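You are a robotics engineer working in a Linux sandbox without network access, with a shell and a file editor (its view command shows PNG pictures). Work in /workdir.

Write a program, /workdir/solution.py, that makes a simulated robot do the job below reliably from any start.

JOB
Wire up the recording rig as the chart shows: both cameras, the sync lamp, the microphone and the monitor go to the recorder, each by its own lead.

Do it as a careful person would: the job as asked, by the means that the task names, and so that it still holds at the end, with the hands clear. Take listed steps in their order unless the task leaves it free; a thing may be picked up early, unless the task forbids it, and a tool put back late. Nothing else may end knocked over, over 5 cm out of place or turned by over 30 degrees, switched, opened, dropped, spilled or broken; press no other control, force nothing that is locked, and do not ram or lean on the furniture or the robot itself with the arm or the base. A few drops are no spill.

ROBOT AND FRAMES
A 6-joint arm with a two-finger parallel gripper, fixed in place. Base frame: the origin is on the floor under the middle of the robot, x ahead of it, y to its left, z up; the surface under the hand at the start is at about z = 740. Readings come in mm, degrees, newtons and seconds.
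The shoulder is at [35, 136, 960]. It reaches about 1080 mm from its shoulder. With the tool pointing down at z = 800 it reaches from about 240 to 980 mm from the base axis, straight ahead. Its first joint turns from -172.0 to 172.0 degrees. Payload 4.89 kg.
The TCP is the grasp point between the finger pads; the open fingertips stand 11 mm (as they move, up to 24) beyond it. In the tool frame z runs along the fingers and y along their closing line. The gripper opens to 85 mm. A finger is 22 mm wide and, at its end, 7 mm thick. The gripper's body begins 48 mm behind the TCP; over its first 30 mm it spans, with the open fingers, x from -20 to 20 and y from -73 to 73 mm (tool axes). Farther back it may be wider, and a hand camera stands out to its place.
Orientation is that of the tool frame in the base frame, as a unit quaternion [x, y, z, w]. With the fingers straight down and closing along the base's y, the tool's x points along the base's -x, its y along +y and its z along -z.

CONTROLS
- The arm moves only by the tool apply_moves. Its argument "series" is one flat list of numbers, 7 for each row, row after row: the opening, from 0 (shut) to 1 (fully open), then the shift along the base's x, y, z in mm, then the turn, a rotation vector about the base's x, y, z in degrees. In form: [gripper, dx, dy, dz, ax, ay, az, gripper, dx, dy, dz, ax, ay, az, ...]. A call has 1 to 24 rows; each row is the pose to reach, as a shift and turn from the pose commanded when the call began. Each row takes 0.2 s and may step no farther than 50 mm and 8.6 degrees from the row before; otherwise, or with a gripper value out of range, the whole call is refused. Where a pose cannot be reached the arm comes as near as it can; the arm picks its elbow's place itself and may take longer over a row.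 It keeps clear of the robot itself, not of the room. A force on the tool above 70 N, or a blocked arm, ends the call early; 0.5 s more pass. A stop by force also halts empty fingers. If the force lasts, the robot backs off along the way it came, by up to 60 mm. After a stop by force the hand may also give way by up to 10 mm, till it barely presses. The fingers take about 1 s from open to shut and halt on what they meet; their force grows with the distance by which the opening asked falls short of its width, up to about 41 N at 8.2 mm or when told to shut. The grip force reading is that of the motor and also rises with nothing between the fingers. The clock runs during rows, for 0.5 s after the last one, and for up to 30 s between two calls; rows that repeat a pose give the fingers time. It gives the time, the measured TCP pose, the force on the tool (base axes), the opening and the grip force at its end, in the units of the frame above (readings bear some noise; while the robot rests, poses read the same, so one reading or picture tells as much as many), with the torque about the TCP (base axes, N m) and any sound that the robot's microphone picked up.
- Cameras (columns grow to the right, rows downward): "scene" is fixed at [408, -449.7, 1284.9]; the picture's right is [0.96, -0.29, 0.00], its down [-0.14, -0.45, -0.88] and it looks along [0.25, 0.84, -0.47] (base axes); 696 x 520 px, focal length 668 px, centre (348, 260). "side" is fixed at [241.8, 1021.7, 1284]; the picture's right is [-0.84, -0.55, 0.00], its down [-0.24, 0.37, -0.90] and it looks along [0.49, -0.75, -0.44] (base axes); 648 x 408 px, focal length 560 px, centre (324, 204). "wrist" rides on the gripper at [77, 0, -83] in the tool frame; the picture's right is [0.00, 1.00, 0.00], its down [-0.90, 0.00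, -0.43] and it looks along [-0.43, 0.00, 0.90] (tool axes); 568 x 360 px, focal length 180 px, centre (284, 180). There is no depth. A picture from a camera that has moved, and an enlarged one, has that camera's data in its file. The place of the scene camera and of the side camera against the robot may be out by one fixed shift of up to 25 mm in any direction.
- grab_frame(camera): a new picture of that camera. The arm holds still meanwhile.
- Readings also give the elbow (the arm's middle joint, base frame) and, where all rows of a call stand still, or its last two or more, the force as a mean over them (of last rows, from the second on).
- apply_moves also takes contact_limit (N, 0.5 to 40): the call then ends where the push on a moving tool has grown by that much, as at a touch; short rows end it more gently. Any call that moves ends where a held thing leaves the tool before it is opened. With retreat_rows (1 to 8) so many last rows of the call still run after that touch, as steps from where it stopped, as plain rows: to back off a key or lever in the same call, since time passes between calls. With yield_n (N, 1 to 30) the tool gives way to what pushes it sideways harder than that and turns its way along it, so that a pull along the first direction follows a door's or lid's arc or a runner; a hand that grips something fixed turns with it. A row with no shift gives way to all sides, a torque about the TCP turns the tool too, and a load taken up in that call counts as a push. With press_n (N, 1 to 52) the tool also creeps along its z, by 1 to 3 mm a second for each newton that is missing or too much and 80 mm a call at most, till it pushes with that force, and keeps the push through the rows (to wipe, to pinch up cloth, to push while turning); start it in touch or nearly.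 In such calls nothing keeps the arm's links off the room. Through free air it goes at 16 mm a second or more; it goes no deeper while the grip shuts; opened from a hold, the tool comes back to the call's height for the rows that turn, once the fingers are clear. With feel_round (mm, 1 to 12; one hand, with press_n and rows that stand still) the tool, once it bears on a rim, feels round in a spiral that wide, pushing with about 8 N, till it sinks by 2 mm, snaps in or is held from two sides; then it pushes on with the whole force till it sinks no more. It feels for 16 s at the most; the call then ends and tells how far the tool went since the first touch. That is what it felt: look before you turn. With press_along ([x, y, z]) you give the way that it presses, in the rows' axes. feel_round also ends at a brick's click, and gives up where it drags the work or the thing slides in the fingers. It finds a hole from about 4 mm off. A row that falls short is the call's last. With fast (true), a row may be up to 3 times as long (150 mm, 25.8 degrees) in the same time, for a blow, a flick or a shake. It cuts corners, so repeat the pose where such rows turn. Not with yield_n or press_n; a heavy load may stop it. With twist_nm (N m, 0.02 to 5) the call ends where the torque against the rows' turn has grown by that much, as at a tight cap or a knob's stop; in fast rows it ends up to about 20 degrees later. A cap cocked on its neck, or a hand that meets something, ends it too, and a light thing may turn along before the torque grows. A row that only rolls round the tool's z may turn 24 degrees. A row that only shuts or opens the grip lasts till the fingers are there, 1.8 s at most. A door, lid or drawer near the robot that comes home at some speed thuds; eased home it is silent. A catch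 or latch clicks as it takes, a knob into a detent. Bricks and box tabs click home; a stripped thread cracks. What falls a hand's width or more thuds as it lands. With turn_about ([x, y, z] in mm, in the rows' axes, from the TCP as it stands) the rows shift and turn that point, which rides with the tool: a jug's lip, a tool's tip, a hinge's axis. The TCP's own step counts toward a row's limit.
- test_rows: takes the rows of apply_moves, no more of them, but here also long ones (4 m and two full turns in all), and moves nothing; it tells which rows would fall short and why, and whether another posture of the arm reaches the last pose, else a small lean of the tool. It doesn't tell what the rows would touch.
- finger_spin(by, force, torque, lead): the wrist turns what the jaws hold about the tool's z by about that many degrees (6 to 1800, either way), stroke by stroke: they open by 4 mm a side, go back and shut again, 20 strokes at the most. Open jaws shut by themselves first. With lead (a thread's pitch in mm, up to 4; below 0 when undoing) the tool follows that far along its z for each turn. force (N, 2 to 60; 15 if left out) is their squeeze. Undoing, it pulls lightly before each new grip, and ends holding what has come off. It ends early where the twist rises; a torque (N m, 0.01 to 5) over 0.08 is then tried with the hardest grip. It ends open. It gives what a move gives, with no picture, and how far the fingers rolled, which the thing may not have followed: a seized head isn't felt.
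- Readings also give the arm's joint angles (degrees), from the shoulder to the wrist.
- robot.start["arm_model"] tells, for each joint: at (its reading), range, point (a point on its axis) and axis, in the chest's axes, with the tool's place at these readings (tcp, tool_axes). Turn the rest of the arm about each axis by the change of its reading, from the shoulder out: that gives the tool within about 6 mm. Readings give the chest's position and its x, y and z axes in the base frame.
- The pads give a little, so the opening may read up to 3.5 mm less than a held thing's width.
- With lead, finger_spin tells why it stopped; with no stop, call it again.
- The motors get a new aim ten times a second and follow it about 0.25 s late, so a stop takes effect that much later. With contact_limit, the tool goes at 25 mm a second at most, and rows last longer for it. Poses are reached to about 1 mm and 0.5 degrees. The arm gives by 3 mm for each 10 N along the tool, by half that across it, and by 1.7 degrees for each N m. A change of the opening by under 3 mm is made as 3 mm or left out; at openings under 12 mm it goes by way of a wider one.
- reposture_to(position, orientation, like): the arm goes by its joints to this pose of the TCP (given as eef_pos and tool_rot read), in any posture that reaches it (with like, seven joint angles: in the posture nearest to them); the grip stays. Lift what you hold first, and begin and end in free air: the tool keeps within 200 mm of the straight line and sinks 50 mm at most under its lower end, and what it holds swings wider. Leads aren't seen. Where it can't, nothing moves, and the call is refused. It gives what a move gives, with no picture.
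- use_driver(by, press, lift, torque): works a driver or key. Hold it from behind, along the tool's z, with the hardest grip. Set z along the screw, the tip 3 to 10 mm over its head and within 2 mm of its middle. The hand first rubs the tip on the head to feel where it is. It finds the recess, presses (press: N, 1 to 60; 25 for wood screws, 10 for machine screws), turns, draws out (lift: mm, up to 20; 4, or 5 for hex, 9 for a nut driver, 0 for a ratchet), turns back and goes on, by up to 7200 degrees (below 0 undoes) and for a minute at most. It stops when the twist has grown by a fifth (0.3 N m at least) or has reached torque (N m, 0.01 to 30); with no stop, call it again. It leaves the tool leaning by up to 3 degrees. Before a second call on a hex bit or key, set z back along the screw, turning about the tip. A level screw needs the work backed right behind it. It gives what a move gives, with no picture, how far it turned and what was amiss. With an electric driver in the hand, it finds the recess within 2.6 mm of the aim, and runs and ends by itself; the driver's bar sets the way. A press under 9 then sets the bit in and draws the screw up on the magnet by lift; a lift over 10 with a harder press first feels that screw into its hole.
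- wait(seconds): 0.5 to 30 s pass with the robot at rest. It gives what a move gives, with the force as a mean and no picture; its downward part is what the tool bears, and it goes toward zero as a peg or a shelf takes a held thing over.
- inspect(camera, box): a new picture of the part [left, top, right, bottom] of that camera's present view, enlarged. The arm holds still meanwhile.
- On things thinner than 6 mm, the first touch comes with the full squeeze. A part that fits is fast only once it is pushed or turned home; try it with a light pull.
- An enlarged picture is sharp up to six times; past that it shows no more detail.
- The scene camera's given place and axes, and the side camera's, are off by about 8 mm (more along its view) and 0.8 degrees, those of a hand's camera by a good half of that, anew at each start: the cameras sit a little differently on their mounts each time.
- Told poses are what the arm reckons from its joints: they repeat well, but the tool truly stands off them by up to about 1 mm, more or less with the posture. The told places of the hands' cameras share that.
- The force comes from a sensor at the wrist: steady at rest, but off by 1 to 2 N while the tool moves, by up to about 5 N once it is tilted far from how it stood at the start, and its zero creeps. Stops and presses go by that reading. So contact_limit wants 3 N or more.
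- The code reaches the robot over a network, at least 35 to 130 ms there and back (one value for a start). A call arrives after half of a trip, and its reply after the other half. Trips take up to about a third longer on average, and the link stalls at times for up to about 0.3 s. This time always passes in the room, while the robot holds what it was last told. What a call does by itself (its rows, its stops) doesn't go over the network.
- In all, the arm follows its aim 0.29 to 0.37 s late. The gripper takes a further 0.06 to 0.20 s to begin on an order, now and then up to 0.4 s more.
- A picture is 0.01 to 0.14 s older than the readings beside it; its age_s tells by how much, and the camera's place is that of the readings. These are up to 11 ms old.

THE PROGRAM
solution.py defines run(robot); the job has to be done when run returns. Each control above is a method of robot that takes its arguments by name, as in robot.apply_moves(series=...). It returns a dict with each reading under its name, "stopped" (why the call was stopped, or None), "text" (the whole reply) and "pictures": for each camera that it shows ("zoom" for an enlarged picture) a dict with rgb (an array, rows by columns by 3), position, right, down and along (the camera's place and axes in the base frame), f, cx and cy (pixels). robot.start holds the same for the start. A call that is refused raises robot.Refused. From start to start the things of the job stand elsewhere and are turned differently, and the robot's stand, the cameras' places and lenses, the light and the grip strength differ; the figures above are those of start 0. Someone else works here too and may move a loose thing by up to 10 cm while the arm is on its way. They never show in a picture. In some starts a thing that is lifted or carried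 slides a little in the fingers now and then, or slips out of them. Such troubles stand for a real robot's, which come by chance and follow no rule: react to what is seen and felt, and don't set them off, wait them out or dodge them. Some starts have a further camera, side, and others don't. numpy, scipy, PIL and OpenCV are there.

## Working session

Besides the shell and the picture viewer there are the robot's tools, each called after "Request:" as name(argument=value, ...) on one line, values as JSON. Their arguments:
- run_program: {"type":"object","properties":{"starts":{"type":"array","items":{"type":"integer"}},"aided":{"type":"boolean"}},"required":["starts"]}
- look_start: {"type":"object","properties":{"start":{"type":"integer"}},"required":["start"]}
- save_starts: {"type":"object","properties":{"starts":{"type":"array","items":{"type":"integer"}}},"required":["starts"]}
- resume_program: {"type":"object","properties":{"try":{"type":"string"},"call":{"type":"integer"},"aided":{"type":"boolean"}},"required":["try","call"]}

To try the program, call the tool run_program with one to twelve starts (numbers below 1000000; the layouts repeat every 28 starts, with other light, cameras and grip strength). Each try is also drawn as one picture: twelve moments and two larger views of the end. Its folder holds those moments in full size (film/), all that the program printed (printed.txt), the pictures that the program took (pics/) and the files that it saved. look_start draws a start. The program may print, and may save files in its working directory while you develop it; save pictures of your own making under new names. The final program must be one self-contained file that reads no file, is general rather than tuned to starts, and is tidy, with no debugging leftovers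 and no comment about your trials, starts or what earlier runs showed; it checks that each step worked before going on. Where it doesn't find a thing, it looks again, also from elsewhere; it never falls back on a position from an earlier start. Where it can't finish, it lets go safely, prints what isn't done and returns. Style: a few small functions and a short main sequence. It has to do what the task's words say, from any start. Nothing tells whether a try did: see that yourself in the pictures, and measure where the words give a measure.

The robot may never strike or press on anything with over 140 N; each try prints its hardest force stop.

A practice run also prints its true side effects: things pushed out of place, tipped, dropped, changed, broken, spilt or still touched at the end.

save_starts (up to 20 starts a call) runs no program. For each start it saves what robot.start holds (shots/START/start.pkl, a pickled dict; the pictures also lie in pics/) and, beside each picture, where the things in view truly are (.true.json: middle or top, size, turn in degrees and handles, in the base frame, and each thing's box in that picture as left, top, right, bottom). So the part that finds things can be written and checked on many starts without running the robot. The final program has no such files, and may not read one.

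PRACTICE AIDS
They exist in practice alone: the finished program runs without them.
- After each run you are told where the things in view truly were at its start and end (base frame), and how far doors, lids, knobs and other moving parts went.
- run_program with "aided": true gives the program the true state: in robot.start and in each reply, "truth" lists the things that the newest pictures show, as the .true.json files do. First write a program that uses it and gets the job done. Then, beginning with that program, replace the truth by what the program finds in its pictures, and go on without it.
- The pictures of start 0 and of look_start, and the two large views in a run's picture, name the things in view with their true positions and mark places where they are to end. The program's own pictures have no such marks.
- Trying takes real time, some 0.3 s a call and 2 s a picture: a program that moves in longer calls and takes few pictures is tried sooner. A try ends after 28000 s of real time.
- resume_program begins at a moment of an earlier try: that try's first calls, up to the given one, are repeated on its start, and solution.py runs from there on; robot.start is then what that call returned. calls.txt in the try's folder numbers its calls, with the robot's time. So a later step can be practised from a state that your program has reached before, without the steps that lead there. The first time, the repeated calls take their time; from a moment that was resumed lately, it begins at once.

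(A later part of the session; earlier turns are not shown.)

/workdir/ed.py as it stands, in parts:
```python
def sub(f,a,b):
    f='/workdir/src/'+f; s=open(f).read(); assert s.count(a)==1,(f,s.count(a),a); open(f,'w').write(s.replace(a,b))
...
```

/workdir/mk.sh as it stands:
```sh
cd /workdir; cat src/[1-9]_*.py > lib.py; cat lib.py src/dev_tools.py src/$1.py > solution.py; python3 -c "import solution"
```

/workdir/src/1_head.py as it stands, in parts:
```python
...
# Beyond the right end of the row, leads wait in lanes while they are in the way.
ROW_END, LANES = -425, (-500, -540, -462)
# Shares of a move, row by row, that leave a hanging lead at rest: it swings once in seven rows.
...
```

```bash
cd /workdir && cat t_off.py; cat lg.py; cat ed.py
```

```text
from off import *
import lib
for r in ('016_start22','017_start16','017_start10','017_start1','017_start0','017_start12'):
    m,rig=setup('runs/'+r); print(r,rig.origin,round(rig.heading,1))
    def show(g): return None if g is None else round(angles(Pose(np.array([600.,0,800]),g.turn))[1])
    for lane in LANES:
        t=within_reach(rig.point(-260,lane,70),attitude(rig.heading+8,30)); t=Pose(t.place-44*UP,t.turn)
        plug=join(t,inverse(grasp_of(30,6)))
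        print('  lane',lane,rig.local(plug.place),rig.room_for(t),{n[:7]:(show(g:=choose_grasp(rig,plug,n)), g and least_skew(rig,n,g)) for n in ('white camera','microphone','sync lamp')},
              [show(choose_grasp(rig,Pose(plug.place,facing(h)),'white camera')) for h in (-20,-10,0,20,30)])
    for o,l,h in ((90,42,-86),(63,122,-113),(100,-162,113),(190,-400,-77),(190,90,-80),(190,90,-130),(190,90,-30)):
        plug=Pose(rig.point(o,l,6.5),facing(h)); print('  ',(o,l,h),[show(choose_grasp(rig,plug,n)) for n in (None,'CAM 2','black camera','CAM 1','white camera')],end='')
    print()
    for l in (-500,-300,0,300):
        print('   top',l,[rig.local(within_reach(rig.point(170,l,612),attitude(rig.heading+h,ln)).place).round() for h,ln in ((15,50),(90,50),(90,68))],end='')
    print('\n   mid',rig.local(within_reach(rig.point(-60,-445,290),attitude(8,30)).place))
import sys,re
run=sys.argv[1]; a=int(sys.argv[2]) if len(sys.argv)>2 else 0; b=int(sys.argv[3]) if len(sys.argv)>3 else 9999
out=[]
for l in open(f'runs/{run}/log.txt'):
    l=re.sub(r' +',' ',l.rstrip()).replace('[ ','[').replace(' ]',']').replace('-0.','0.').replace('. ',' ').replace('.]',']')
    k=l.split()[0] if l.split() else ''
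    if k=='peek':
        m=re.findall(r'array\(\[([^\]]*)\]\), (\d+), ([-\d.]+)',l); m=[x for x in m if float(x[0].split(',')[2])<-100]
        l=' hang '+(m[0][0].replace('.','').replace(',','') if m else '?')
    if k=='push' and l.endswith('S') : l=' push..'+' '.join(l.split()[-2:])
    if k=='STOP' or k=='REPOSTURE': l=l[:60]+' '+' '.join(p for p in l.split('|')[1:] if not re.match(r' (tool_rot|torque|mean force|grip_w|grasp_f|elbow|chest|truth|joint a|joints a|stopped in row .: the force)',p))[:260]
    if k=='feel': l=l[:40]
    if k=="free": l=l.replace("'","")
    if k=="FAILED": l=re.sub(r"stopped in row.*?(?=\[)","G ",l)
    if k=="free" and l.endswith("[] {}"): continue
    if k=="seen" and float(l.split("[")[0].split()[-1])>0.6: l=" ok"+l.split("[")[1].split()[0]; k="held"
    if k in('refit','grip','hang','peek','draped','held','push') and out: out[-1]+=' |'+l
    else: out.append(l)
for o in out[a:b]: print(o)
def sub(f,a,b):
    f='/workdir/src/'+f; s=open(f).read(); assert s.count(a)==1,(f,s.count(a),a); open(f,'w').write(s.replace(a,b))
def between(f,a,b,new):
    f='/workdir/src/'+f; s=open(f).read(); i=s.index(a); j=s.index(b,i+1) if b else len(s); open(f,'w').write(s[:i]+new+s[j:])
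```

```bash
cd /workdir && python3 - <<'E'
from ed import *
sub('1_head.py','(-500, -540, -462)','(-505, -540, -474)')
E
sh mk.sh none && timeout 300 python3 t_off.py 2>&1 | grep -E "lane|start"
```

```text
016_start22 [799.8 320.9 740. ] -0.0
  lane -505 [-273.5 -500.     6.1] True {'white c': (48, 0), 'microph': (30, 0), 'sync la': (30, 0)} [None, None, None, 48, 48]
  lane -540 [-263.8 -532.7    6.1] True {'white c': (48, 0), 'microph': (30, 0), 'sync la': (30, 0)} [None, None, 48, 48, 48]
  lane -474 [-273.5 -469.3    6.1] False {'white c': (None, None), 'microph': (26, 0), 'sync la': (26, 0)} [None, None, None, 48, 48]
017_start16 [649.9 471.7 740. ] 0.0
  lane -505 [-283.3 -501.7    6.1] True {'white c': (48, 10), 'microph': (30, 0), 'sync la': (30, 0)} [None, None, 48, 48, 48]
  lane -540 [-283.3 -536.7    6.1] True {'white c': (48, 10), 'microph': (30, 0), 'sync la': (30, 0)} [None, 48, 48, 48, 48]
  lane -474 [-283.3 -470.7    6.1] True {'white c': (48, 10), 'microph': (30, 0), 'sync la': (30, 0)} [None, None, None, 48, 48]
017_start10 [700.2 420.  740. ] -0.2
  lane -505 [-283.3 -501.7    6.1] True {'white c': (48, 4), 'microph': (30, 0), 'sync la': (30, 0)} [None, None, 48, 48, 48]
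  lane -540 [-283.3 -536.7    6.1] True {'white c': (48, 4), 'microph': (30, 0), 'sync la': (30, 0)} [None, 48, 48, 48, 48]
  lane -474 [-283.3 -470.7    6.1] True {'white c': (48, 4), 'microph': (30, 0), 'sync la': (30, 0)} [None, None, None, 48, 48]
017_start1 [650.4 320.  740. ] 0.0
  lane -505 [-283.3 -501.7    6.1] True {'white c': (30, 0), 'microph': (30, 0), 'sync la': (30, 0)} [None, 26, 30, 30, 30]
  lane -540 [-283.3 -536.7    6.1] True {'white c': (30, 0), 'microph': (30, 0), 'sync la': (30, 0)} [26, 30, 30, 30, 30]
  lane -474 [-283.3 -470.7    6.1] True {'white c': (30, 0), 'microph': (30, 0), 'sync la': (30, 0)} [None, None, None, 30, 30]
017_start0 [798.8 319.1 740. ] -0.0
  lane -505 [-273.5 -500.     6.1] True {'white c': (48, 0), 'microph': (30, 0), 'sync la': (30, 0)} [None, None, None, 48, 48]
  lane -540 [-263.8 -532.6    6.1] True {'white c': (48, 0), 'microph': (30, 0), 'sync la': (30, 0)} [None, None, 48, 48, 48]
  lane -474 [-283.3 -470.7    6.1] False {'white c': (None, None), 'microph': (26, 0), 'sync la': (26, 0)} [None, None, None, 48, 48]
017_start12 [750.9 320.7 740. ] 0.1
  lane -505 [-283.3 -501.7    6.1] True {'white c': (30, 0), 'microph': (30, 0), 'sync la': (30, 0)} [None, 26, 30, 30, 30]
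  lane -540 [-283.3 -536.7    6.1] True {'white c': (30, 0), 'microph': (30, 0), 'sync la': (30, 0)} [26, 30, 30, 30, 30]
  lane -474 [-283.3 -470.7    6.1] False {'white c': (26, 0), 'microph': (26, 0), 'sync la': (26, 0)} [None, None, 26, 30, 30]
```

```bash
cd /workdir && python3 - <<'E'
from ed import *
sub('1_head.py','(-505, -540, -474)','(-510, -542, -481)')
E
sh mk.sh none && timeout 300 python3 t_off.py 2>&1 | grep -E "lane -481|start"; grep -n "LIMIT" solution.py
```

```text
016_start22 [799.8 320.9 740. ] -0.0
  lane -481 [-273.5 -476.2    6.1] True {'white c': (48, 0), 'microph': (30, 0), 'sync la': (30, 0)} [None, None, None, 48, 48]
017_start16 [649.9 471.7 740. ] 0.0
  lane -481 [-283.3 -477.7    6.1] True {'white c': (48, 10), 'microph': (30, 0), 'sync la': (30, 0)} [None, None, None, 48, 48]
017_start10 [700.2 420.  740. ] -0.2
  lane -481 [-283.3 -477.7    6.1] True {'white c': (48, 4), 'microph': (30, 0), 'sync la': (30, 0)} [None, None, None, 48, 48]
017_start1 [650.4 320.  740. ] 0.0
  lane -481 [-283.3 -477.7    6.1] True {'white c': (30, 0), 'microph': (30, 0), 'sync la': (30, 0)} [None, None, 26, 30, 30]
017_start0 [798.8 319.1 740. ] -0.0
  lane -481 [-273.5 -476.2    6.1] True {'white c': (48, 0), 'microph': (30, 0), 'sync la': (30, 0)} [None, None, None, 48, 48]
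017_start12 [750.9 320.7 740. ] 0.1
  lane -481 [-283.3 -477.7    6.1] True {'white c': (30, 0), 'microph': (30, 0), 'sync la': (30, 0)} [None, None, 26, 30, 30]
939:LIMIT = 2400
947:            if time.time() - s.t0 > LIMIT: log('TIME LIMIT'); raise Done
```

Request:
run_program(starts=[16,10,22,14,12,1,0,17,25,18], aided=true)

```text
start 16: the program ran to its end; ended at 2146 s after 1010 calls; force stops 0; side effects: none; picture: runs/018_start16/film.png
truly, at the start (base frame, mm): blue lead middle [543.0, 191.0, 744.0]; blue plug middle [576.0, 336.0, 747.0], turned -19.0 degrees; blue plug middle [612.0, 322.0, 746.0], turned -19.0 degrees; orange lead middle [538.0, 600.0, 746.0]; orange plug middle [514.0, 456.0, 746.0], turned -179.0 degrees; orange plug middle [554.0, 457.0, 746.0], turned -179.0 degrees; red lead middle [510.0, 313.0, 743.0]; red plug middle [432.0, 439.0, 746.0], turned 24.0 degrees; red plug middle [468.0, 456.0, 746.0], turned 24.0 degrees; white lead middle [445.0, 718.0, 743.0]; white plug middle [459.0, 572.0, 746.0], turned -167.0 degrees; white plug middle [498.0, 581.0, 746.0], turned -167.0 degrees; yellow lead middle [579.0, 728.0, 743.0]; yellow plug middle [548.0, 591.0, 746.0], turned 160.0 degrees; yellow plug middle [586.0, 577.0, 746.0], turned 160.0 degrees
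truly, at the end (base frame, mm): blue lead middle [458.0, 637.0, 762.0]; blue plug middle [475.0, 458.0, 754.0], turned 9.0 degrees; blue plug middle [557.0, 798.0, 749.0], turned -172.0 degrees; orange lead middle [514.0, 617.0, 764.0]; orange plug middle [636.0, 760.0, 782.0], turned -89.0 degrees; orange plug middle [635.0, 539.0, 782.0], turned 91.0 degrees; red lead middle [510.0, 572.0, 770.0]; red plug middle [637.0, 493.0, 782.0], turned 90.0 degrees; red plug middle [637.0, 670.0, 782.0], turned -90.0 degrees; white lead middle [505.0, 297.0, 777.0]; white plug middle [635.0, 401.0, 782.0], turned -90.0 degrees; white plug middle [635.0, 225.0, 782.0], turned 90.0 degrees; yellow lead middle [522.0, 223.0, 769.0]; yellow plug middle [637.0, 355.0, 782.0], turned -91.0 degrees; yellow plug middle [637.0, 85.0, 782.0], turned 89.0 degrees; pen pot middle [930.0, -260.0, 789.0], turned -90.0 degrees

start 10: the program ran to its end; ended at 1566 s after 769 calls; force stops 0; side effects: none; picture: runs/018_start10/film.png
truly, at the start (base frame, mm): blue lead middle [572.0, 215.0, 744.0]; blue plug middle [612.0, 350.0, 746.0], turned -29.0 degrees; blue plug middle [652.0, 347.0, 746.0], turned -21.0 degrees; orange lead middle [455.0, 523.0, 743.0]; orange plug middle [430.0, 379.0, 746.0], turned 178.0 degrees; orange plug middle [470.0, 377.0, 746.0], turned 178.0 degrees; red lead middle [620.0, 208.0, 744.0]; red plug middle [522.0, 324.0, 746.0], turned 27.0 degrees; red plug middle [557.0, 339.0, 747.0], turned 36.0 degrees; white lead middle [541.0, 575.0, 743.0]; white plug middle [570.0, 448.0, 746.0], turned 177.0 degrees; white plug middle [609.0, 446.0, 746.0], turned 177.0 degrees; yellow lead middle [640.0, 672.0, 743.0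]; yellow plug middle [582.0, 536.0, 746.0], turned 165.0 degrees; yellow plug middle [620.0, 525.0, 746.0], turned 165.0 degrees
truly, at the end (base frame, mm): blue lead middle [562.0, 676.0, 756.0]; blue plug middle [687.0, 805.0, 782.0], turned -90.0 degrees; blue plug middle [687.0, 535.0, 782.0], turned -91.0 degrees; orange lead middle [569.0, 598.0, 756.0]; orange plug middle [685.0, 710.0, 782.0], turned -90.0 degrees; orange plug middle [685.0, 489.0, 782.0], turned -90.0 degrees; red lead middle [594.0, 509.0, 773.0]; red plug middle [687.0, 443.0, 782.0], turned 88.0 degrees; red plug middle [687.0, 620.0, 782.0], turned -90.0 degrees; white lead middle [614.0, 203.0, 760.0]; white plug middle [684.0, 351.0, 782.0], turned -89.0 degrees; white plug middle [685.0, 175.0, 782.0], turned -90.0 degrees; yellow lead middle [558.0, 168.0, 757.0]; yellow plug middle [687.0, 35.0, 782.0], turned -89.0 degrees; yellow plug middle [687.0, 304.0, 782.0], turned -88.0 degrees
not done: []

start 22: the program ran to its end; ended at 1302 s after 632 calls; force stops 0; side effects: none; picture: runs/018_start22/film.png
truly, at the start (base frame, mm): blue lead middle [732.0, -25.0, 743.0]; blue plug middle [736.0, 124.0, 746.0], turned -9.0 degrees; blue plug middle [776.0, 117.0, 746.0], turned -9.0 degrees; orange lead middle [566.0, 436.0, 743.0]; orange plug middle [563.0, 291.0, 746.0], turned -177.0 degrees; orange plug middle [603.0, 293.0, 746.0], turned -177.0 degrees; red lead middle [688.0, 154.0, 743.0]; red plug middle [690.0, 303.0, 746.0], turned -9.0 degrees; red plug middle [729.0, 297.0, 746.0], turned -9.0 degrees; white lead middle [625.0, 555.0, 743.0]; white plug middle [602.0, 410.0, 746.0], turned 179.0 degrees; white plug middle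 [642.0, 410.0, 746.0], turned 179.0 degrees; yellow lead middle [719.0, 523.0, 743.0]; yellow plug middle [709.0, 375.0, 746.0], turned -176.0 degrees; yellow plug middle [749.0, 378.0, 746.0], turned -176.0 degrees
truly, at the end (base frame, mm): blue lead middle [658.0, 571.0, 760.0]; blue plug middle [787.0, 705.0, 782.0], turned -89.0 degrees; blue plug middle [787.0, 435.0, 782.0], turned -90.0 degrees; orange lead middle [652.0, 491.0, 767.0]; orange plug middle [785.0, 610.0, 782.0], turned -90.0 degrees; orange plug middle [784.0, 389.0, 782.0], turned 89.0 degrees; red lead middle [674.0, 397.0, 778.0]; red plug middle [788.0, 343.0, 782.0], turned 84.0 degrees; red plug middle [788.0, 520.0, 782.0], turned -90.0 degrees; white lead middle [647.0, 160.0, 757.0]; white plug middle [784.0, 75.0, 782.0], turned -89.0 degrees; white plug middle [785.0, 251.0, 782.0], turned -89.0 degrees; yellow lead middle [671.0, 67.0, 772.0]; yellow plug middle [787.0, 205.0, 782.0], turned -90.0 degrees; yellow plug middle [787.0, -65.0, 782.0], turned 91.0 degrees
not done: []

start 14: the program ran to its end; ended at 1592 s after 773 calls; force stops 0; side effects: none; picture: runs/018_start14/film.png
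truly, at the start (base frame, mm): blue lead middle [655.0, 63.0, 744.0]; blue plug middle [604.0, 196.0, 746.0], turned 23.0 degrees; blue plug middle [641.0, 212.0, 746.0], turned 23.0 degrees; orange lead middle [608.0, 517.0, 747.0]; orange plug middle [525.0, 397.0, 746.0], turned 155.0 degrees; orange plug middle [561.0, 380.0, 746.0], turned 155.0 degrees; red lead middle [615.0, 112.0, 743.0]; red plug middle [518.0, 225.0, 746.0], turned 33.0 degrees; red plug middle [552.0, 247.0, 746.0], turned 33.0 degrees; white lead middle [459.0, 676.0, 743.0]; white plug middle [513.0, 539.0, 746.0], turned -151.0 degrees; white plug middle [548.0, 559.0, 746.0], turned -151.0 degrees; yellow lead middle [605.0, 673.0, 743.0]; yellow plug middle [617.0, 525.0, 746.0], turned -168.0 degrees; yellow plug middle [656.0, 533.0, 746.0], turned -168.0 degrees
truly, at the end (base frame, mm): blue lead middle [558.0, 628.0, 758.0]; blue plug middle [687.0, 755.0, 782.0], turned -89.0 degrees; blue plug middle [687.0, 485.0, 782.0], turned -90.0 degrees; orange lead middle [618.0, 522.0, 755.0]; orange plug middle [686.0, 660.0, 782.0], turned -90.0 degrees; orange plug middle [685.0, 439.0, 782.0], turned -90.0 degrees; red lead middle [566.0, 482.0, 759.0]; red plug middle [687.0, 393.0, 782.0], turned -90.0 degrees; red plug middle [687.0, 570.0, 782.0], turned -96.0 degrees; white lead middle [595.0, 221.0, 759.0]; white plug middle [685.0, 301.0, 782.0], turned -90.0 degrees; white plug middle [684.0, 125.0, 782.0], turned 90.0 degrees; yellow lead middle [576.0, 121.0, 772.0]; yellow plug middle [687.0, 255.0, 782.0], turned -89.0 degrees; yellow plug middle [687.0, -14.0, 782.0], turned 88.0 degrees
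not done: []

start 12: the program ran to its end; ended at 1958 s after 906 calls; force stops 0; side effects: none; picture: runs/018_start12/film.png
truly, at the start (base frame, mm): blue lead middle [698.0, 10.0, 743.0]; blue plug middle [684.0, 158.0, 746.0], turned -2.0 degrees; blue plug middle [724.0, 156.0, 746.0], turned -2.0 degrees; orange lead middle [441.0, 491.0, 737.0]; orange plug middle [470.0, 348.0, 746.0], turned -160.0 degrees; orange plug middle [507.0, 362.0, 746.0], turned -160.0 degrees; red lead middle [622.0, 194.0, 743.0]; red plug middle [588.0, 339.0, 746.0], turned 5.0 degrees; red plug middle [628.0, 343.0, 746.0], turned 5.0 degrees; white lead middle [622.0, 615.0, 743.0]; white plug middle [557.0, 484.0, 746.0], turned 162.0 degrees; white plug middle [595.0, 471.0, 746.0], turned 162.0 degrees; yellow lead middle [721.0, 585.0, 771.0]; yellow plug middle [654.0, 470.0, 746.0], turned 157.0 degrees; yellow plug middle [691.0, 454.0, 746.0], turned 157.0 degrees
truly, at the end (base frame, mm): blue lead middle [608.0, 572.0, 758.0]; blue plug middle [737.0, 705.0, 782.0], turned -90.0 degrees; blue plug middle [737.0, 435.0, 782.0], turned -90.0 degrees; orange lead middle [602.0, 500.0, 756.0]; orange plug middle [736.0, 389.0, 782.0], turned -90.0 degrees; orange plug middle [735.0, 610.0, 782.0], turned -90.0 degrees; red lead middle [597.0, 440.0, 758.0]; red plug middle [737.0, 520.0, 782.0], turned -90.0 degrees; red plug middle [737.0, 343.0, 782.0], turned -90.0 degrees; white lead middle [640.0, 162.0, 766.0]; white plug middle [735.0, 251.0, 782.0], turned -91.0 degrees; white plug middle [735.0, 75.0, 782.0], turned 90.0 degrees; yellow lead middle [637.0, 96.0, 774.0]; yellow plug middle [737.0, 205.0, 782.0], turned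 -91.0 degrees; yellow plug middle [737.0, -65.0, 782.0], turned -91.0 degrees
not done: []

start 1: the program ran to its end; ended at 1299 s after 642 calls; force stops 0; side effects: none; picture: runs/018_start1/film.png
truly, at the start (base frame, mm): blue lead middle [536.0, 24.0, 743.0]; blue plug middle [562.0, 170.0, 746.0], turned -18.0 degrees; blue plug middle [600.0, 158.0, 746.0], turned -18.0 degrees; orange lead middle [392.0, 516.0, 743.0]; orange plug middle [377.0, 370.0, 746.0], turned -178.0 degrees; orange plug middle [417.0, 372.0, 746.0], turned -178.0 degrees; red lead middle [531.0, 202.0, 743.0]; red plug middle [514.0, 339.0, 746.0], turned 18.0 degrees; red plug middle [552.0, 351.0, 746.0], turned 18.0 degrees; white lead middle [488.0, 629.0, 743.0]; white plug middle [459.0, 486.0, 746.0], turned 172.0 degrees; white plug middle [499.0, 483.0, 746.0], turned 175.0 degrees; yellow lead middle [565.0, 628.0, 743.0]; yellow plug middle [563.0, 482.0, 746.0], turned -178.0 degrees; yellow plug middle [603.0, 483.0, 746.0], turned -170.0 degrees
truly, at the end (base frame, mm): blue lead middle [518.0, 570.0, 767.0]; blue plug middle [637.0, 435.0, 782.0], turned 90.0 degrees; blue plug middle [637.0, 705.0, 782.0], turned -90.0 degrees; orange lead middle [530.0, 477.0, 758.0]; orange plug middle [636.0, 610.0, 782.0], turned -91.0 degrees; orange plug middle [635.0, 389.0, 782.0], turned -90.0 degrees; red lead middle [513.0, 446.0, 765.0]; red plug middle [638.0, 343.0, 782.0], turned -90.0 degrees; red plug middle [638.0, 520.0, 782.0], turned -90.0 degrees; white lead middle [498.0, 162.0, 757.0]; white plug middle [635.0, 75.0, 782.0], turned -90.0 degrees; white plug middle [635.0, 251.0, 782.0], turned -89.0 degrees; yellow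 lead middle [518.0, 67.0, 771.0]; yellow plug middle [636.0, 205.0, 782.0], turned -89.0 degrees; yellow plug middle [636.0, -65.0, 782.0], turned 90.0 degrees
not done: []

start 0: the program ran to its end; ended at 1359 s after 640 calls; force stops 0; side effects: none; picture: runs/018_start0/film.png
truly, at the start (base frame, mm): blue lead middle [724.0, 35.0, 743.0]; blue plug middle [727.0, 183.0, 746.0], turned -9.0 degrees; blue plug middle [767.0, 177.0, 746.0], turned -9.0 degrees; orange lead middle [552.0, 484.0, 743.0]; orange plug middle [562.0, 337.0, 746.0], turned -168.0 degrees; orange plug middle [601.0, 346.0, 746.0], turned -168.0 degrees; red lead middle [690.0, 143.0, 743.0]; red plug middle [662.0, 274.0, 746.0], turned 29.0 degrees; red plug middle [697.0, 293.0, 746.0], turned 29.0 degrees; white lead middle [657.0, 560.0, 743.0]; white plug middle [610.0, 432.0, 746.0], turned 149.0 degrees; white plug middle [644.0, 412.0, 746.0], turned 149.0 degrees; yellow lead middle [711.0, 636.0, 743.0]; yellow plug middle [700.0, 488.0, 746.0], turned -177.0 degrees; yellow plug middle [740.0, 490.0, 746.0], turned -177.0 degrees
truly, at the end (base frame, mm): blue lead middle [659.0, 572.0, 757.0]; blue plug middle [787.0, 705.0, 782.0], turned -89.0 degrees; blue plug middle [787.0, 435.0, 782.0], turned -91.0 degrees; orange lead middle [684.0, 478.0, 756.0]; orange plug middle [785.0, 610.0, 782.0], turned -90.0 degrees; orange plug middle [785.0, 389.0, 783.0], turned -90.0 degrees; red lead middle [653.0, 462.0, 760.0]; red plug middle [787.0, 520.0, 782.0], turned -90.0 degrees; red plug middle [788.0, 343.0, 782.0], turned -90.0 degrees; white lead middle [649.0, 147.0, 757.0]; white plug middle [785.0, 75.0, 782.0], turned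 -91.0 degrees; white plug middle [784.0, 251.0, 782.0], turned -92.0 degrees; yellow lead middle [669.0, 70.0, 770.0]; yellow plug middle [786.0, 205.0, 782.0], turned -91.0 degrees; yellow plug middle [786.0, -65.0, 782.0], turned 89.0 degrees
not done: []

start 17: the program ran to its end; ended at 1382 s after 659 calls; force stops 0; side effects: none; picture: runs/018_start17/film.png
truly, at the start (base frame, mm): blue lead middle [703.0, 92.0, 743.0]; blue plug middle [676.0, 233.0, 746.0], turned 13.0 degrees; blue plug middle [715.0, 242.0, 746.0], turned 13.0 degrees; orange lead middle [546.0, 632.0, 743.0]; orange plug middle [469.0, 507.0, 746.0], turned 156.0 degrees; orange plug middle [506.0, 491.0, 746.0], turned 157.0 degrees; red lead middle [617.0, 197.0, 743.0]; red plug middle [550.0, 330.0, 746.0], turned 19.0 degrees; red plug middle [588.0, 343.0, 746.0], turned 19.0 degrees; white lead middle [664.0, 512.0, 743.0]; white plug middle [656.0, 366.0, 746.0], turned -175.0 degrees; white plug middle [696.0, 368.0, 746.0], turned -175.0 degrees; yellow lead middle [603.0, 644.0, 745.0]; yellow plug middle [660.0, 506.0, 746.0], turned -145.0 degrees; yellow plug middle [706.0, 534.0, 747.0], turned -145.0 degrees
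truly, at the end (base frame, mm): blue lead middle [609.0, 628.0, 758.0]; blue plug middle [737.0, 755.0, 782.0], turned -90.0 degrees; blue plug middle [736.0, 485.0, 782.0], turned -90.0 degrees; orange lead middle [603.0, 552.0, 756.0]; orange plug middle [735.0, 439.0, 782.0], turned -90.0 degrees; orange plug middle [735.0, 660.0, 782.0], turned -90.0 degrees; red lead middle [625.0, 453.0, 761.0]; red plug middle [738.0, 393.0, 782.0], turned -90.0 degrees; red plug middle [737.0, 570.0, 782.0], turned -90.0 degrees; white lead middle [601.0, 203.0, 774.0]; white plug middle [734.0, 301.0, 782.0], turned -89.0 degrees; white plug middle [735.0, 125.0, 782.0], turned 91.0 degrees; yellow lead middle [608.0, 121.0, 757.0]; yellow plug middle [737.0, -15.0, 782.0], turned -90.0 degrees; yellow plug middle [737.0, 255.0, 782.0], turned -90.0 degrees
not done: []

start 25: the program ran to its end; ended at 1493 s after 706 calls; force stops 0; side effects: none; picture: runs/018_start25/film.png
truly, at the start (base frame, mm): blue lead middle [591.0, 184.0, 743.0]; blue plug middle [619.0, 330.0, 746.0], turned -19.0 degrees; blue plug middle [657.0, 317.0, 746.0], turned -19.0 degrees; orange lead middle [557.0, 529.0, 743.0]; orange plug middle [509.0, 389.0, 746.0], turned 169.0 degrees; orange plug middle [549.0, 384.0, 746.0], turned 168.0 degrees; red lead middle [702.0, 38.0, 743.0]; red plug middle [686.0, 186.0, 746.0], turned -2.0 degrees; red plug middle [726.0, 185.0, 746.0], turned -2.0 degrees; white lead middle [623.0, 681.0, 743.0]; white plug middle [559.0, 549.0, 746.0], turned 164.0 degrees; white plug middle [598.0, 536.0, 746.0], turned 162.0 degrees; yellow lead middle [691.0, 566.0, 743.0]; yellow plug middle [613.0, 446.0, 746.0],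 turned 146.0 degrees; yellow plug middle [646.0, 424.0, 746.0], turned 146.0 degrees
truly, at the end (base frame, mm): blue lead middle [617.0, 616.0, 766.0]; blue plug middle [738.0, 485.0, 782.0], turned 90.0 degrees; blue plug middle [738.0, 755.0, 782.0], turned -90.0 degrees; orange lead middle [602.0, 551.0, 757.0]; orange plug middle [736.0, 439.0, 782.0], turned -90.0 degrees; orange plug middle [735.0, 660.0, 782.0], turned -89.0 degrees; red lead middle [597.0, 493.0, 762.0]; red plug middle [738.0, 570.0, 782.0], turned -90.0 degrees; red plug middle [737.0, 393.0, 782.0], turned -90.0 degrees; white lead middle [637.0, 217.0, 767.0]; white plug middle [735.0, 301.0, 782.0], turned -89.0 degrees; white plug middle [735.0, 125.0, 782.0], turned 91.0 degrees; yellow lead middle [628.0, 116.0, 773.0]; yellow plug middle [737.0, 255.0, 782.0], turned -89.0 degrees; yellow plug middle [736.0, -15.0, 781.0], turned 91.0 degrees
not done: []

start 18: the program ran to its end; ended at 1979 s after 929 calls; force stops 0; side effects: none; picture: runs/018_start18/film.png
truly, at the start (base frame, mm): blue lead middle [648.0, 190.0, 743.0]; blue plug middle [632.0, 335.0, 746.0], turned 3.0 degrees; blue plug middle [678.0, 338.0, 746.0], turned -4.0 degrees; orange lead middle [514.0, 579.0, 743.0]; orange plug middle [472.0, 432.0, 746.0], turned 168.0 degrees; orange plug middle [516.0, 440.0, 746.0], turned 170.0 degrees; red lead middle [639.0, 277.0, 744.0]; red plug middle [599.0, 424.0, 746.0], turned 14.0 degrees; red plug middle [634.0, 421.0, 746.0], turned 10.0 degrees; white lead middle [490.0, 707.0, 745.0]; white plug middle [516.0, 561.0, 747.0], turned -169.0 degrees; white plug middle [555.0, 578.0, 747.0], turned -160.0 degrees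; yellow lead middle [558.0, 671.0, 744.0]; yellow plug middle [603.0, 538.0, 746.0], turned -150.0 degrees; yellow plug middle [642.0, 541.0, 746.0], turned -155.0 degrees
truly, at the end (base frame, mm): blue lead middle [563.0, 664.0, 764.0]; blue plug middle [687.0, 535.0, 782.0], turned 90.0 degrees; blue plug middle [687.0, 804.0, 782.0], turned -87.0 degrees; orange lead middle [595.0, 563.0, 793.0]; orange plug middle [686.0, 710.0, 782.0], turned -89.0 degrees; orange plug middle [684.0, 489.0, 782.0], turned 91.0 degrees; red lead middle [547.0, 540.0, 763.0]; red plug middle [688.0, 620.0, 782.0], turned -90.0 degrees; red plug middle [688.0, 443.0, 782.0], turned -91.0 degrees; white lead middle [557.0, 283.0, 768.0]; white plug middle [685.0, 175.0, 782.0], turned 90.0 degrees; white plug middle [685.0, 351.0, 782.0], turned -90.0 degrees; yellow lead middle [571.0, 166.0, 771.0]; yellow plug middle [687.0, 35.0, 782.0], turned -90.0 degrees; yellow plug middle [687.0, 305.0, 782.0], turned 91.0 degrees
not done: []
```

```bash
cd /workdir && cp -r src src_v4; python3 lg.py 018_start16 | cut -c1-420
```

```text
rig [650.1 471.7 740] 0.0 slack -29
 free [blue, orange] {b/r: 27, o/w: 73, o/y: 47, w/y: 4}
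blue PARK ['white camera', 'CAM 1'] t 54.9 map00
 look 0.83 [69.8 -122.3 6.5] [72 0 0] | refit 0.66 [70.6 -122.3 6.6] [71 3 -2] | grip 0.2 16.1 26.5 | hang ? | hang ? | draped at [265 -500 0]
 free [orange, red] {o/w: 60, o/y: 19, w/y: 5}
red PARK ['microphone', 'MIC'] t 157.0 map01
 look 0.83 [222.4 -20.2 6.5] [114 0 0] | refit 0.71 [223.4 -21.2 7.1] [114 0 -9] | grip 0.5 12.9 25.9 | hang ? | hang ? | draped at [265 -500 0]
 free [orange] {o/w: 82, o/y: 52, w/y: 4, y/o: 3}
orange PARK ['sync lamp', 'SYNC'] t 259.4 map02
 look 0.85 [96 -27.3 6.5] [-89 0 0] | refit 0.69 [95.6 -27.6 6.5] [-89 -2 0] | grip 0.5 12.9 26.2 | hang ? | hang ? | draped at [265 -500 0]
 free [white, yellow] {w/y: 2}
yellow ['black camera', 'CAM 2'] t 360.7 map03
 look 0.82 [105.3 109.1 6.5] [-109 0 0] | refit 0.73 [105.4 109.2 6.9] [-109 1 0] | grip 0.2 16.1 26.1 | hang ? | hang ? | draped at [190 -405 0] | held 0.49 [0.3 2.2 0.5] [1.7 3.3 0.1] 16.1 | push..4.8:16(2) 1.0:10(0)S
yellow ['black camera'] t 489.2 map04
 look 0.83 [159 -390.4 6.5] [-62 0 0] | refit 0.66 [158.5 -390.5 6.9] [-62 -1 -1] | grip 0.2 16.1 25.9 | held 0.5 [-1.4 1.9 0.9] [1.1 1.1 0] 16.1 | push..5.6:13(2) 2.2:8(1)S
 free [white] {}
white ['monitor', 'SCREEN'] t 564.4 map05
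 look 0.83 [187.2 88.1 6.5] [-77 0 0] | refit 0.76 [187.6 88.1 7.4] [-77 0 2] | grip 0.3 20.0 25.7 | hang ? | hang ? | draped at [190 -359 0] | held 0.61 [1.2 1.5 0.6] [0.5 0 0] 20.0 | push..3.6:14(2) 0.5:8(0)S
white ['monitor'] t 687.7 map06
 look 0.83 [184.5 -351.9 6.5] [-76 0 0] | refit 0.75 [184.3 -352.3 6.7] [-76 0 0] | grip 0.1 20.0 26.1 | held 0.58 [0.6 1.6 0.2] [0.1 0.3 0] 20.0 | push..3.8:15(0) 0.0:8(2)S
orange ['sync lamp', 'SYNC'] t 762.3 map07
 look 0.82 [253.9 -492.6 6.5] [176 0 0] | refit 0.68 [254 -493.1 6.9] [176 0 0] | grip 2.6 12.9 25.9 | hang ? | hang ? | draped at [190 0 0] | held 0.58 [0.3 1.5 0.2] [0.3 0.9 0] 12.9 | push..4.3:15(1) 0.7:9(1)S
orange ['SYNC'] t 897.9 map08
 look 0.86 [177.6 30.2 6.5] [-94 0 0] | refit 0.71 [177.5 30.1 6.7] [-94 -1 0] | grip 0.3 12.9 25.5 | held 0.6 [0.6 1.4 0.8] [0.4 0.1 0] 12.9 | push..4.9:13(2) 1.2:9(0)S
red ['microphone', 'MIC'] t 971.8 map09
 look 0.8 [265.9 -513.6 6.5] [171 0 0] | refit 0.71 [266.1 -513.3 6.6] [171 0 0] | grip 0.3 12.9 25.7 | hang ? | hang ? | draped at [187 -85 0] | held 0.6 [0.3 1.2 0] [0 -1 0] 12.9 | push..3.5:12(1) 0.1:12(1)S
red ['MIC'] t 1109.0 map10
 look 0.83 [173.7 -69 6.5] [-82 0 0] | refit 0.69 [173.9 -69 6.9] [-82 -1 5] | grip 0.6 12.9 25.8 | held 0.63 [2.6 1.4 0.1] [0.1 0.4 0] 12.9 | push..2.6:14(1) 0.8:8(1)S
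blue ['white camera', 'CAM 1'] t 1189.8 map11
 look 0.83 [-283.5 -510.9 6.5] [5 0 0] | refit 0.64 [-283.6 -510.7 7.1] [5 2 0] | grip 0.2 16.1 26.3 | hang ? | hang ? | draped at [202 81 0] | held 0.62 [3.5 1.1 0.2] [0 0.3 0.1] 16.1 | push 10.1:3(1) 8.5:5(2) 7.8:7(4) 6.9:7(2) 6.7:11(3) 6.6:14(4) 6.0:17(5) | ok-8
 STOP [591.2 852.8 795.4] [164 37.2 154.6] t: 1326.9 | eef_p  eef_pos: [591.1, 852.4, 800.0]   force: [1.1, 0.1, 0.7] 
 FAILED the hand was stopped on its way G [59 380.7 60]
 seen white camera 0.0 [0 0 0]
 seen white camera 0.0 [0 0 0]
 seen white camera 0.0 [0 0 0]
 seen CAM 1 0.0 [0 0 0]
 seen CAM 1 0.0 [0 0 0]
 seen CAM 1 0.0 [0 0 0]
 free [blue] {}
blue ['white camera', 'CAM 1'] t 1354.2 map12
 look 0.84 [195.9 104.9 6.5] [-66 0 0] | refit 0.64 [195.8 104.7 6.8] [-66 1 1] | grip 0.5 16.1 26.3 | hang ? | hang ? | draped at [181 48 0] | held 0.61 [4.7 1.1 -1.9] [0.2 1.3 0.1] 16.1 | push 8.8:2(2) 8.3:3(3) 7.6:6(4) 6.1:7(2) 5.9:10(2) 5.8:13(4) 5.6:16(5) | ok-8.3
 STOP [590.9 852.8 795.4] [164 37.2 154.6] t: 1483.0 | eef_p  eef_pos: [591.4, 852.4, 800.2]   force: [1.5, 0.7, 1.4] 
 FAILED the hand was stopped on its way G [58.7 380.7 60.2]
 seen white camera 0.0 [0 0 0]
 seen white camera 0.0 [0 0 0]
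 seen white camera 0.0 [0 0 0]
 seen CAM 1 0.0 [0 0 0]
 seen CAM 1 0.0 [0 0 0]
 seen CAM 1 0.0 [0 0 0]
 free [blue] {}
blue ['white camera', 'CAM 1'] t 1510.5 map13
 look 0.83 [176.3 67.2 6.5] [-80 0 0] | refit 0.53 [176.3 66.9 7.3] [-80 0 1] | grip 0.1 16.1 25.7 | hang ? | hang ? | draped at [202 13 0] | held 0.61 [2.3 1.4 3.4] [0.1 -9.1 0] 16.1 | push 9.7:3(0) 9.3:5(1) 8.6:6(1) 8.1:6(1) SHORT
 feel False 7.5 [-4.2 0.1 0.7] t: 1630.1 | ok-8.6 | push
 seen white camera 0.12 [-1.9 0.2 0]
 seen white camera 0.08 [-13.2 0.5 0]
 seen white camera 0.05 [-14.9 0 0]
 free [blue] {}
blue ['white camera', 'CAM 1'] t 1692.8 map14
 look 0.37 [199.7 38.9 6.5] [-63 0 0]
 look 0.43 [20 410 6.5] [21 0 0]
 look 0.35 [199.5 38.8 6.5] [-63 0 0]
 look 0.41 [45.2 398.6 6.5] [-153 0 0]
 cord at [226.1 120.9 5] 93 | hang ? | hang ? | draped at [203 85 0]
 free [blue] {}
blue ['white camera', 'CAM 1'] t 1781.5 map15
 look 0.84 [206.1 -155 6.5] [-111 0 0] | refit 0.62 [206.2 -155.2 6.2] [-109 10 1] | grip 0.6 16.1 26.1 | hang -19 188 -478 | hang ? | draped at [202 49 0] | held 0.61 [5.9 1.2 0.1] [0.1 5.5 0] 16.1 | push 8.7:4(2) 6.8:3(2) 6.0:5(2) 5.0:6(1) 4.8:10(4) 4.6:13(3) 4.4:17(4) | ok-8.4
 STOP [590.9 852.8 795.4] [164 37.2 154.6] t: 1913.7 | eef_p  eef_pos: [591.4, 852.7, 800.9]   force: [0.9, 0.7, 0.5] 
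 FAILED the hand was stopped on its way G [58.7 381 60.9]
 seen white camera 0.1 [-11.2 0.1 0]
 seen white camera 0.1 [-13.9 0 0]
 seen white camera 0.09 [-12.2 0.1 0]
 seen CAM 1 0.0 [0 0 0]
 seen CAM 1 0.0 [0 0 0]
 seen CAM 1 0.0 [0 0 0]
 free [blue] {}
blue ['white camera', 'CAM 1'] t 1941.0 map16
 look 0.28 [176.4 81.6 6.5] [-94 0 0]
 look 0.28 [167.2 111.5 6.5] [68 0 0]
 look 0.23 [109.8 322.8 6.5] [132 0 0]
 cord at [161.1 186.3 5] 75 | hang 7 16 -106 | hang 9 17 -105 | draped at [168 221 0]
 free [blue] {}
blue ['white camera', 'CAM 1'] t 2029.8 map17
 look 0.83 [90.5 83.5 6.5] [-38 0 0] | refit 0.38 [91.1 83.6 8.1] [-36 0 1]
 FAILED the plug does not lie where and as it seemed to None [115.8 102.8 58.8]
 seen white camera 0.0 [0 0 0]
 seen white camera 0.0 [0 0 0]
 seen white camera 0.0 [0 0 0]
 seen CAM 1 0.0 [0 0 0]
 seen CAM 1 0.0 [0 0 0]
 seen CAM 1 0.0 [0 0 0]
 free [blue] {}
blue ['white camera', 'CAM 1'] t 2069.5 map18
 cord at [159.5 147.8 5] 130 | hang ? | hang ? | draped at [180 226 0]
 free [blue] {}
blue ['white camera', 'CAM 1'] t 2145.7 map19
TIME LIMIT
```

```bash
cd /workdir && for s in 10 22 14 12 1 0 17 25 18; do echo "== $s"; python3 lg.py 018_start$s | grep -E "FAILED|STOP|REPOST|feel|unplug|cord|TIME|rig |SHORT" | cut -c1-260; done
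```

```text
== 10
rig [700.2 420 740] 0.2 slack -6
 STOP [602.9 342.5 766.1] [-168.2 30 -180] t: 168.7 | eef_po  eef_pos: [602.6, 342.4, 779.1]   force: [0.4, 0.5, 1.3] 
 FAILED something lies under the fingers G [97.4 -77.9 39.1]
 STOP [604.4 365.1 766] [-173.3 30 -180] t: 313.6 | eef_pos:  eef_pos: [604.4, 364.8, 779.0]   force: [0.1, 0.3, 1.6] 
 FAILED something lies under the fingers G [95.7 -55.5 39]
 cord at [159.1 -62.3 5] -172 | hang ? | hang ? | draped at [159 -62 0]
TIME real 1864 cpu 88 {'apply_moves': (606, 1615), 'inspect': (145, 128), 'grab_frame': (18, 23)}
== 22
rig [799.9 320.9 740] 0.0 slack 18
TIME real 1644 cpu 65 {'apply_moves': (508, 1446), 'inspect': (110, 100), 'grab_frame': (14, 17)}
== 14
rig [700 370.5 740] 0.0 slack 36
 STOP [476.9 -149.9 766.9] [10 30 180] t: 988.3 | eef_pos: [  eef_pos: [476.9, -150.0, 772.2]   force: [0.1, 0.3, 2.5] 
 FAILED something lies under the fingers G [223.4 -520.4 32.2]
 STOP [959 -169.8 766.2] [-173.7 30 180] t: 1038.1 | eef_pos  eef_pos: [959.5, -169.7, 772.6]   force: [-1.3, -1.4, 0.7] 
 FAILED something lies under the fingers G [-259.2 -540.4 32.6]
 cord at [161.5 -508.7 5] -167 | hang ? | hang ? | draped at [171 -424 0]
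TIME real 1930 cpu 87 {'apply_moves': (611, 1688), 'inspect': (144, 118), 'grab_frame': (18, 22)}
== 12
rig [750.8 320.7 740] 0.0 slack 50
 unplugged CAM 2 16.1 True
 cord at [197.3 -313.1 5] 67 | hang ? | hang ? | draped at [197 -313 0]
 cord at [223.2 -150 5] 100
 FAILED the cord is not in the fingers None [222.9 -149.5 28.4]
 STOP [506.8 -168.3 767.3] [11.1 30 180] t: 1253.4 | eef_pos  eef_pos: [507.5, -168.3, 776.1]   force: [1.8, 0.6, 1.7] 
 FAILED something lies under the fingers G [243.5 -488.9 36.1]
TIME real 2211 cpu 105 {'apply_moves': (711, 1915), 'inspect': (173, 145), 'grab_frame': (22, 28)}
== 1
rig [650.5 320 740] 0.1 slack 106
TIME real 1638 cpu 66 {'apply_moves': (518, 1447), 'inspect': (110, 96), 'grab_frame': (14, 16)}
== 0
rig [798.9 319.1 740] 0.1 slack 21
TIME real 1618 cpu 64 {'apply_moves': (516, 1419), 'inspect': (110, 102), 'grab_frame': (14, 18)}
== 17
rig [748.1 368.8 740] 0.1 slack 9
TIME real 1695 cpu 65 {'apply_moves': (534, 1495), 'inspect': (111, 106), 'grab_frame': (14, 19)}
== 25
rig [748.7 369.8 740] 0.0 slack 10
 STOP [525.1 -135.3 767] [7.3 30 180] t: 791.1 | eef_pos: [5  eef_pos: [524.6, -135.3, 779.0]   force: [0.9, 0.4, 1.9] 
 FAILED something lies under the fingers G [223.7 -505.3 39]
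TIME real 1749 cpu 73 {'apply_moves': (562, 1534), 'inspect': (128, 114), 'grab_frame': (16, 21)}
== 18
rig [698.6 419.2 740] 0.0 slack -4
 unplugged SCREEN 6.4 True
 FAILED the plug does not lie where and as it seemed to None [158.8 -357.5 61.3]
 unplugged SCREEN 3.5 True
 unplugged SCREEN 3.3 True
TIME real 2329 cpu 101 {'apply_moves': (747, 2057), 'inspect': (160, 131), 'grab_frame': (22, 26)}
```

```bash
cd /workdir && python3 lg.py 018_start18 | cut -c1-330
```

```text
rig [698.6 419.2 740] 0.0 slack -4
 free [orange, red, white] {b/r: 4, o/w: 46, o/y: 42, r/b: 29, w/o: 50, w/y: 37, y/o: 26, y/w: 36}
red PARK ['microphone', 'MIC'] t 54.9 map00
 look 0.83 [68.2 12.9 6.5] [100 0 0] | refit 0.78 [68.2 12.7 6.3] [100 0 0] | grip 0.2 12.8 26.8 | hang ? | hang ? | draped at [265 -500 0]
 free [blue] {b/o: 35, b/w: 49, o/b: 9, o/w: 1, o/y: 55, w/b: 13, w/o: 37, w/y: 25, y/o: 15, y/w: 38}
blue PARK ['white camera', 'CAM 1'] t 157.6 map01
 look 0.84 [222.6 -75.3 6.5] [-97 0 0] | refit 0.71 [222.5 -75.2 6] [-97 0 0] | grip 0.2 16.1 26.7 | hang ? | hang ? | draped at [265 -500 0]
 free [white] {o/w: 1, o/y: 34, w/o: 48, w/y: 55, y/o: 25, y/w: 33}
white ['monitor', 'SCREEN'] t 259.2 map02
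 look 0.83 [183.8 124.9 6.5] [-74 0 0] | refit 0.77 [183.8 124.8 6.5] [-74 0 0] | grip 0.6 20.5 27.1 | hang ? | hang 3 84 -476 | draped at [190 -359 0] | held 0.57 [2.7 0.2 0.2] [0.3 0.2 1] 20.5 | push..3.2:13(1) 0.2:7(1)S
white ['monitor'] t 386.0 map03
 unplugged SCREEN 6.4 True
 free [orange, yellow] {o/w: 26, o/y: 73, w/o: 37, w/y: 114, y/o: 61, y/w: 203}
orange ['sync lamp', 'SYNC'] t 428.3 map04
 look 0.83 [212.4 -43.9 6.5] [114 0 0] | refit 0.72 [212.4 -44.3 6.5] [114 -1 0] | grip 3.3 12.8 27.0 | hang ? | hang ? | draped at [203 53 0] | held 0.63 [0 0.4 2.3] [0.6 -6.3 0] 12.8 | push..3.7:14(2) 0.2:9(1)S
orange ['SYNC'] t 557.3 map05
 look 0.84 [214.9 -27.7 6.5] [-94 0 0] | refit 0.72 [214.9 -27.6 6.3] [-94 -2 0] | grip 0.0 12.8 26.2 | held 0.58 [0.2 0.5 0.3] [0.2 -2.2 0] 12.8 | push..2.4:14(1) 0.9:8(1)S
 free [white, yellow] {w/y: 94, y/w: 94}
blue ['white camera', 'CAM 1'] t 634.9 map06
 look 0.81 [-280.6 -540.2 6.5] [3 0 0] | refit 0.66 [-281.2 -540.2 5.9] [3 0 0] | grip 0.4 16.1 27.1 | hang ? | hang ? | draped at [202 54 0] | held 0.59 [2.6 0.2 0.1] [0 0.2 0.1] 16.1 | push..-1.4:12(1) -3.1:11(0)S
blue ['CAM 1'] t 772.0 map07
 look 0.84 [194.1 79.1 6.5] [-81 0 0] | refit 0.49 [193.9 78.9 6.3] [-81 0 1] | grip 0.2 16.1 26.9 | held 0.53 [0.5 0.6 0.6] [0.1 0 0] 16.1 | push..2.0:14(1) -1.6:8(1)S
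 free [white, yellow] {w/y: 92, y/w: 98}
white PARK ['monitor', 'SCREEN'] t 848.7 map08
 look 0.82 [306.8 -115.3 6.5] [131 0 0] | refit 0.69 [306.9 -115.4 6.5] [131 0 0] | grip 0.6 20.0 27.2 | hang ? | hang ? | draped at [265 -500 0]
 free [yellow] {}
yellow ['black camera', 'CAM 2'] t 952.5 map09
 look 0.72 [144.3 -54.8 6.5] [64 0 0] | refit 0.61 [144.4 -55.4 6.5] [61 10 -1] | grip 0.2 16.1 26.9 | hang ? | hang ? | draped at [190 -405 0] | held 0.54 [-3.3 0.4 1.2] [0.1 3.3 0] 16.1 | push..4.3:15(1) 0.3:9(1)S
yellow ['black camera'] t 1081.9 map10
 look 0.81 [180 -388.9 6.5] [-83 0 0] | refit 0.66 [180.1 -388.9 6.3] [-83 0 0] | grip 0.4 16.1 27.1 | held 0.54 [-3.2 0.4 0.9] [0.2 0.4 0] 16.1 | push..5.1:15(3) 1.2:8(1)S
white ['monitor', 'SCREEN'] t 1159.0 map11
 look 0.84 [-282.1 -541.3 6.5] [2 0 0] | refit 0.87 [-282 -541.2 6.4] [2 2 0] | grip 0.0 20.0 26.8 | hang ? | hang ? | draped at [190 -359 0] | held 0.6 [0.1 0.6 0.4] [0 1.9 0] 20.0 | push..3.0:15(1) 0.9:9(0)S
white ['monitor'] t 1293.2 map12
 look 0.78 [175.6 -373.3 6.5] [-136 0 0] | refit 0.2 [175.7 -372 7.9] [-136 -11 3]
 FAILED the plug does not lie where and as it seemed to None [158.8 -357.5 61.3]
 seen monitor 0.09 [3.9 2.3 0]
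 seen monitor 0.12 [5.1 -3.2 0]
 seen monitor 0.06 [6.6 0.8 0] | ok0.2
white ['monitor'] t 1336.2 map13
 look 0.41 [160.5 -359.8 6.5] [38 0 0]
 unplugged SCREEN 3.5 True
 free [white] {}
white ['monitor', 'SCREEN'] t 1377.9 map14
 look 0.84 [90.4 -68 6.5] [-2 0 0] | refit 0.78 [90.4 -68.1 6.4] [-1 3 0] | grip 0.5 20.0 26.9 | hang -6 -187 -497 | hang -25 75 -455 | draped at [190 -360 0] | held 0.62 [0 0.6 0.4] [0 0.9 0] 20.0 | push..3.3:14(1) 0.5:8(1)S
white ['monitor'] t 1503.6 map15
 unplugged SCREEN 3.3 True
 free [white] {}
white ['monitor', 'SCREEN'] t 1543.5 map16
 look 0.83 [89 -71.3 6.5] [-6 0 0] | refit 0.77 [89.2 -71.2 6.6] [-5 3 1] | grip 0.1 20.0 27.4 | hang ? | hang ? | draped at [190 -359 0] | held 0.6 [0 0.6 0.9] [0 3.6 0] 20.0 | push..2.8:14(1) 0.8:8(1)S
white ['monitor'] t 1668.6 map17
 look 0.82 [188.1 -357.2 6.5] [-3 0 0] | refit 0.82 [187.8 -357.4 6.3] [-3 0 0] | grip 0.4 20.5 26.8 | held 0.61 [0 0.5 0.3] [0.4 0.4 0.1] 20.0 | push..1.2:17(1) -3.0:10(0)S
red ['microphone', 'MIC'] t 1746.4 map18
 look 0.79 [270.3 -467.4 6.5] [174 0 0] | refit 0.71 [270.5 -466.8 6.5] [174 -1 0] | grip 0.2 12.8 26.8 | hang ? | hang ? | draped at [166 -127 0] | held 0.58 [0.1 0.7 -1.6] [0.1 0 0] 12.8 | push..2.5:17(2) -1.8:12(1)S
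red ['MIC'] t 1887.3 map19
 look 0.82 [152.1 -107.2 6.5] [-66 0 0] | refit 0.71 [152.1 -107.1 6.1] [-66 0 0] | grip 0.3 12.8 25.5 | held 0.61 [0 0.5 0.4] [0.2 0.7 0] 12.8 | push..2.2:14(1) -1.4:10(1)S | ok0.3 | ok0 | ok0 | ok0 | ok-1 | ok0 | ok0.2 | ok0.4 | ok1.9 | ok0.5
TIME real 2329 cpu 101 {'apply_moves': (747, 2057), 'inspect': (160, 131), 'grab_frame': (22, 26)}
```

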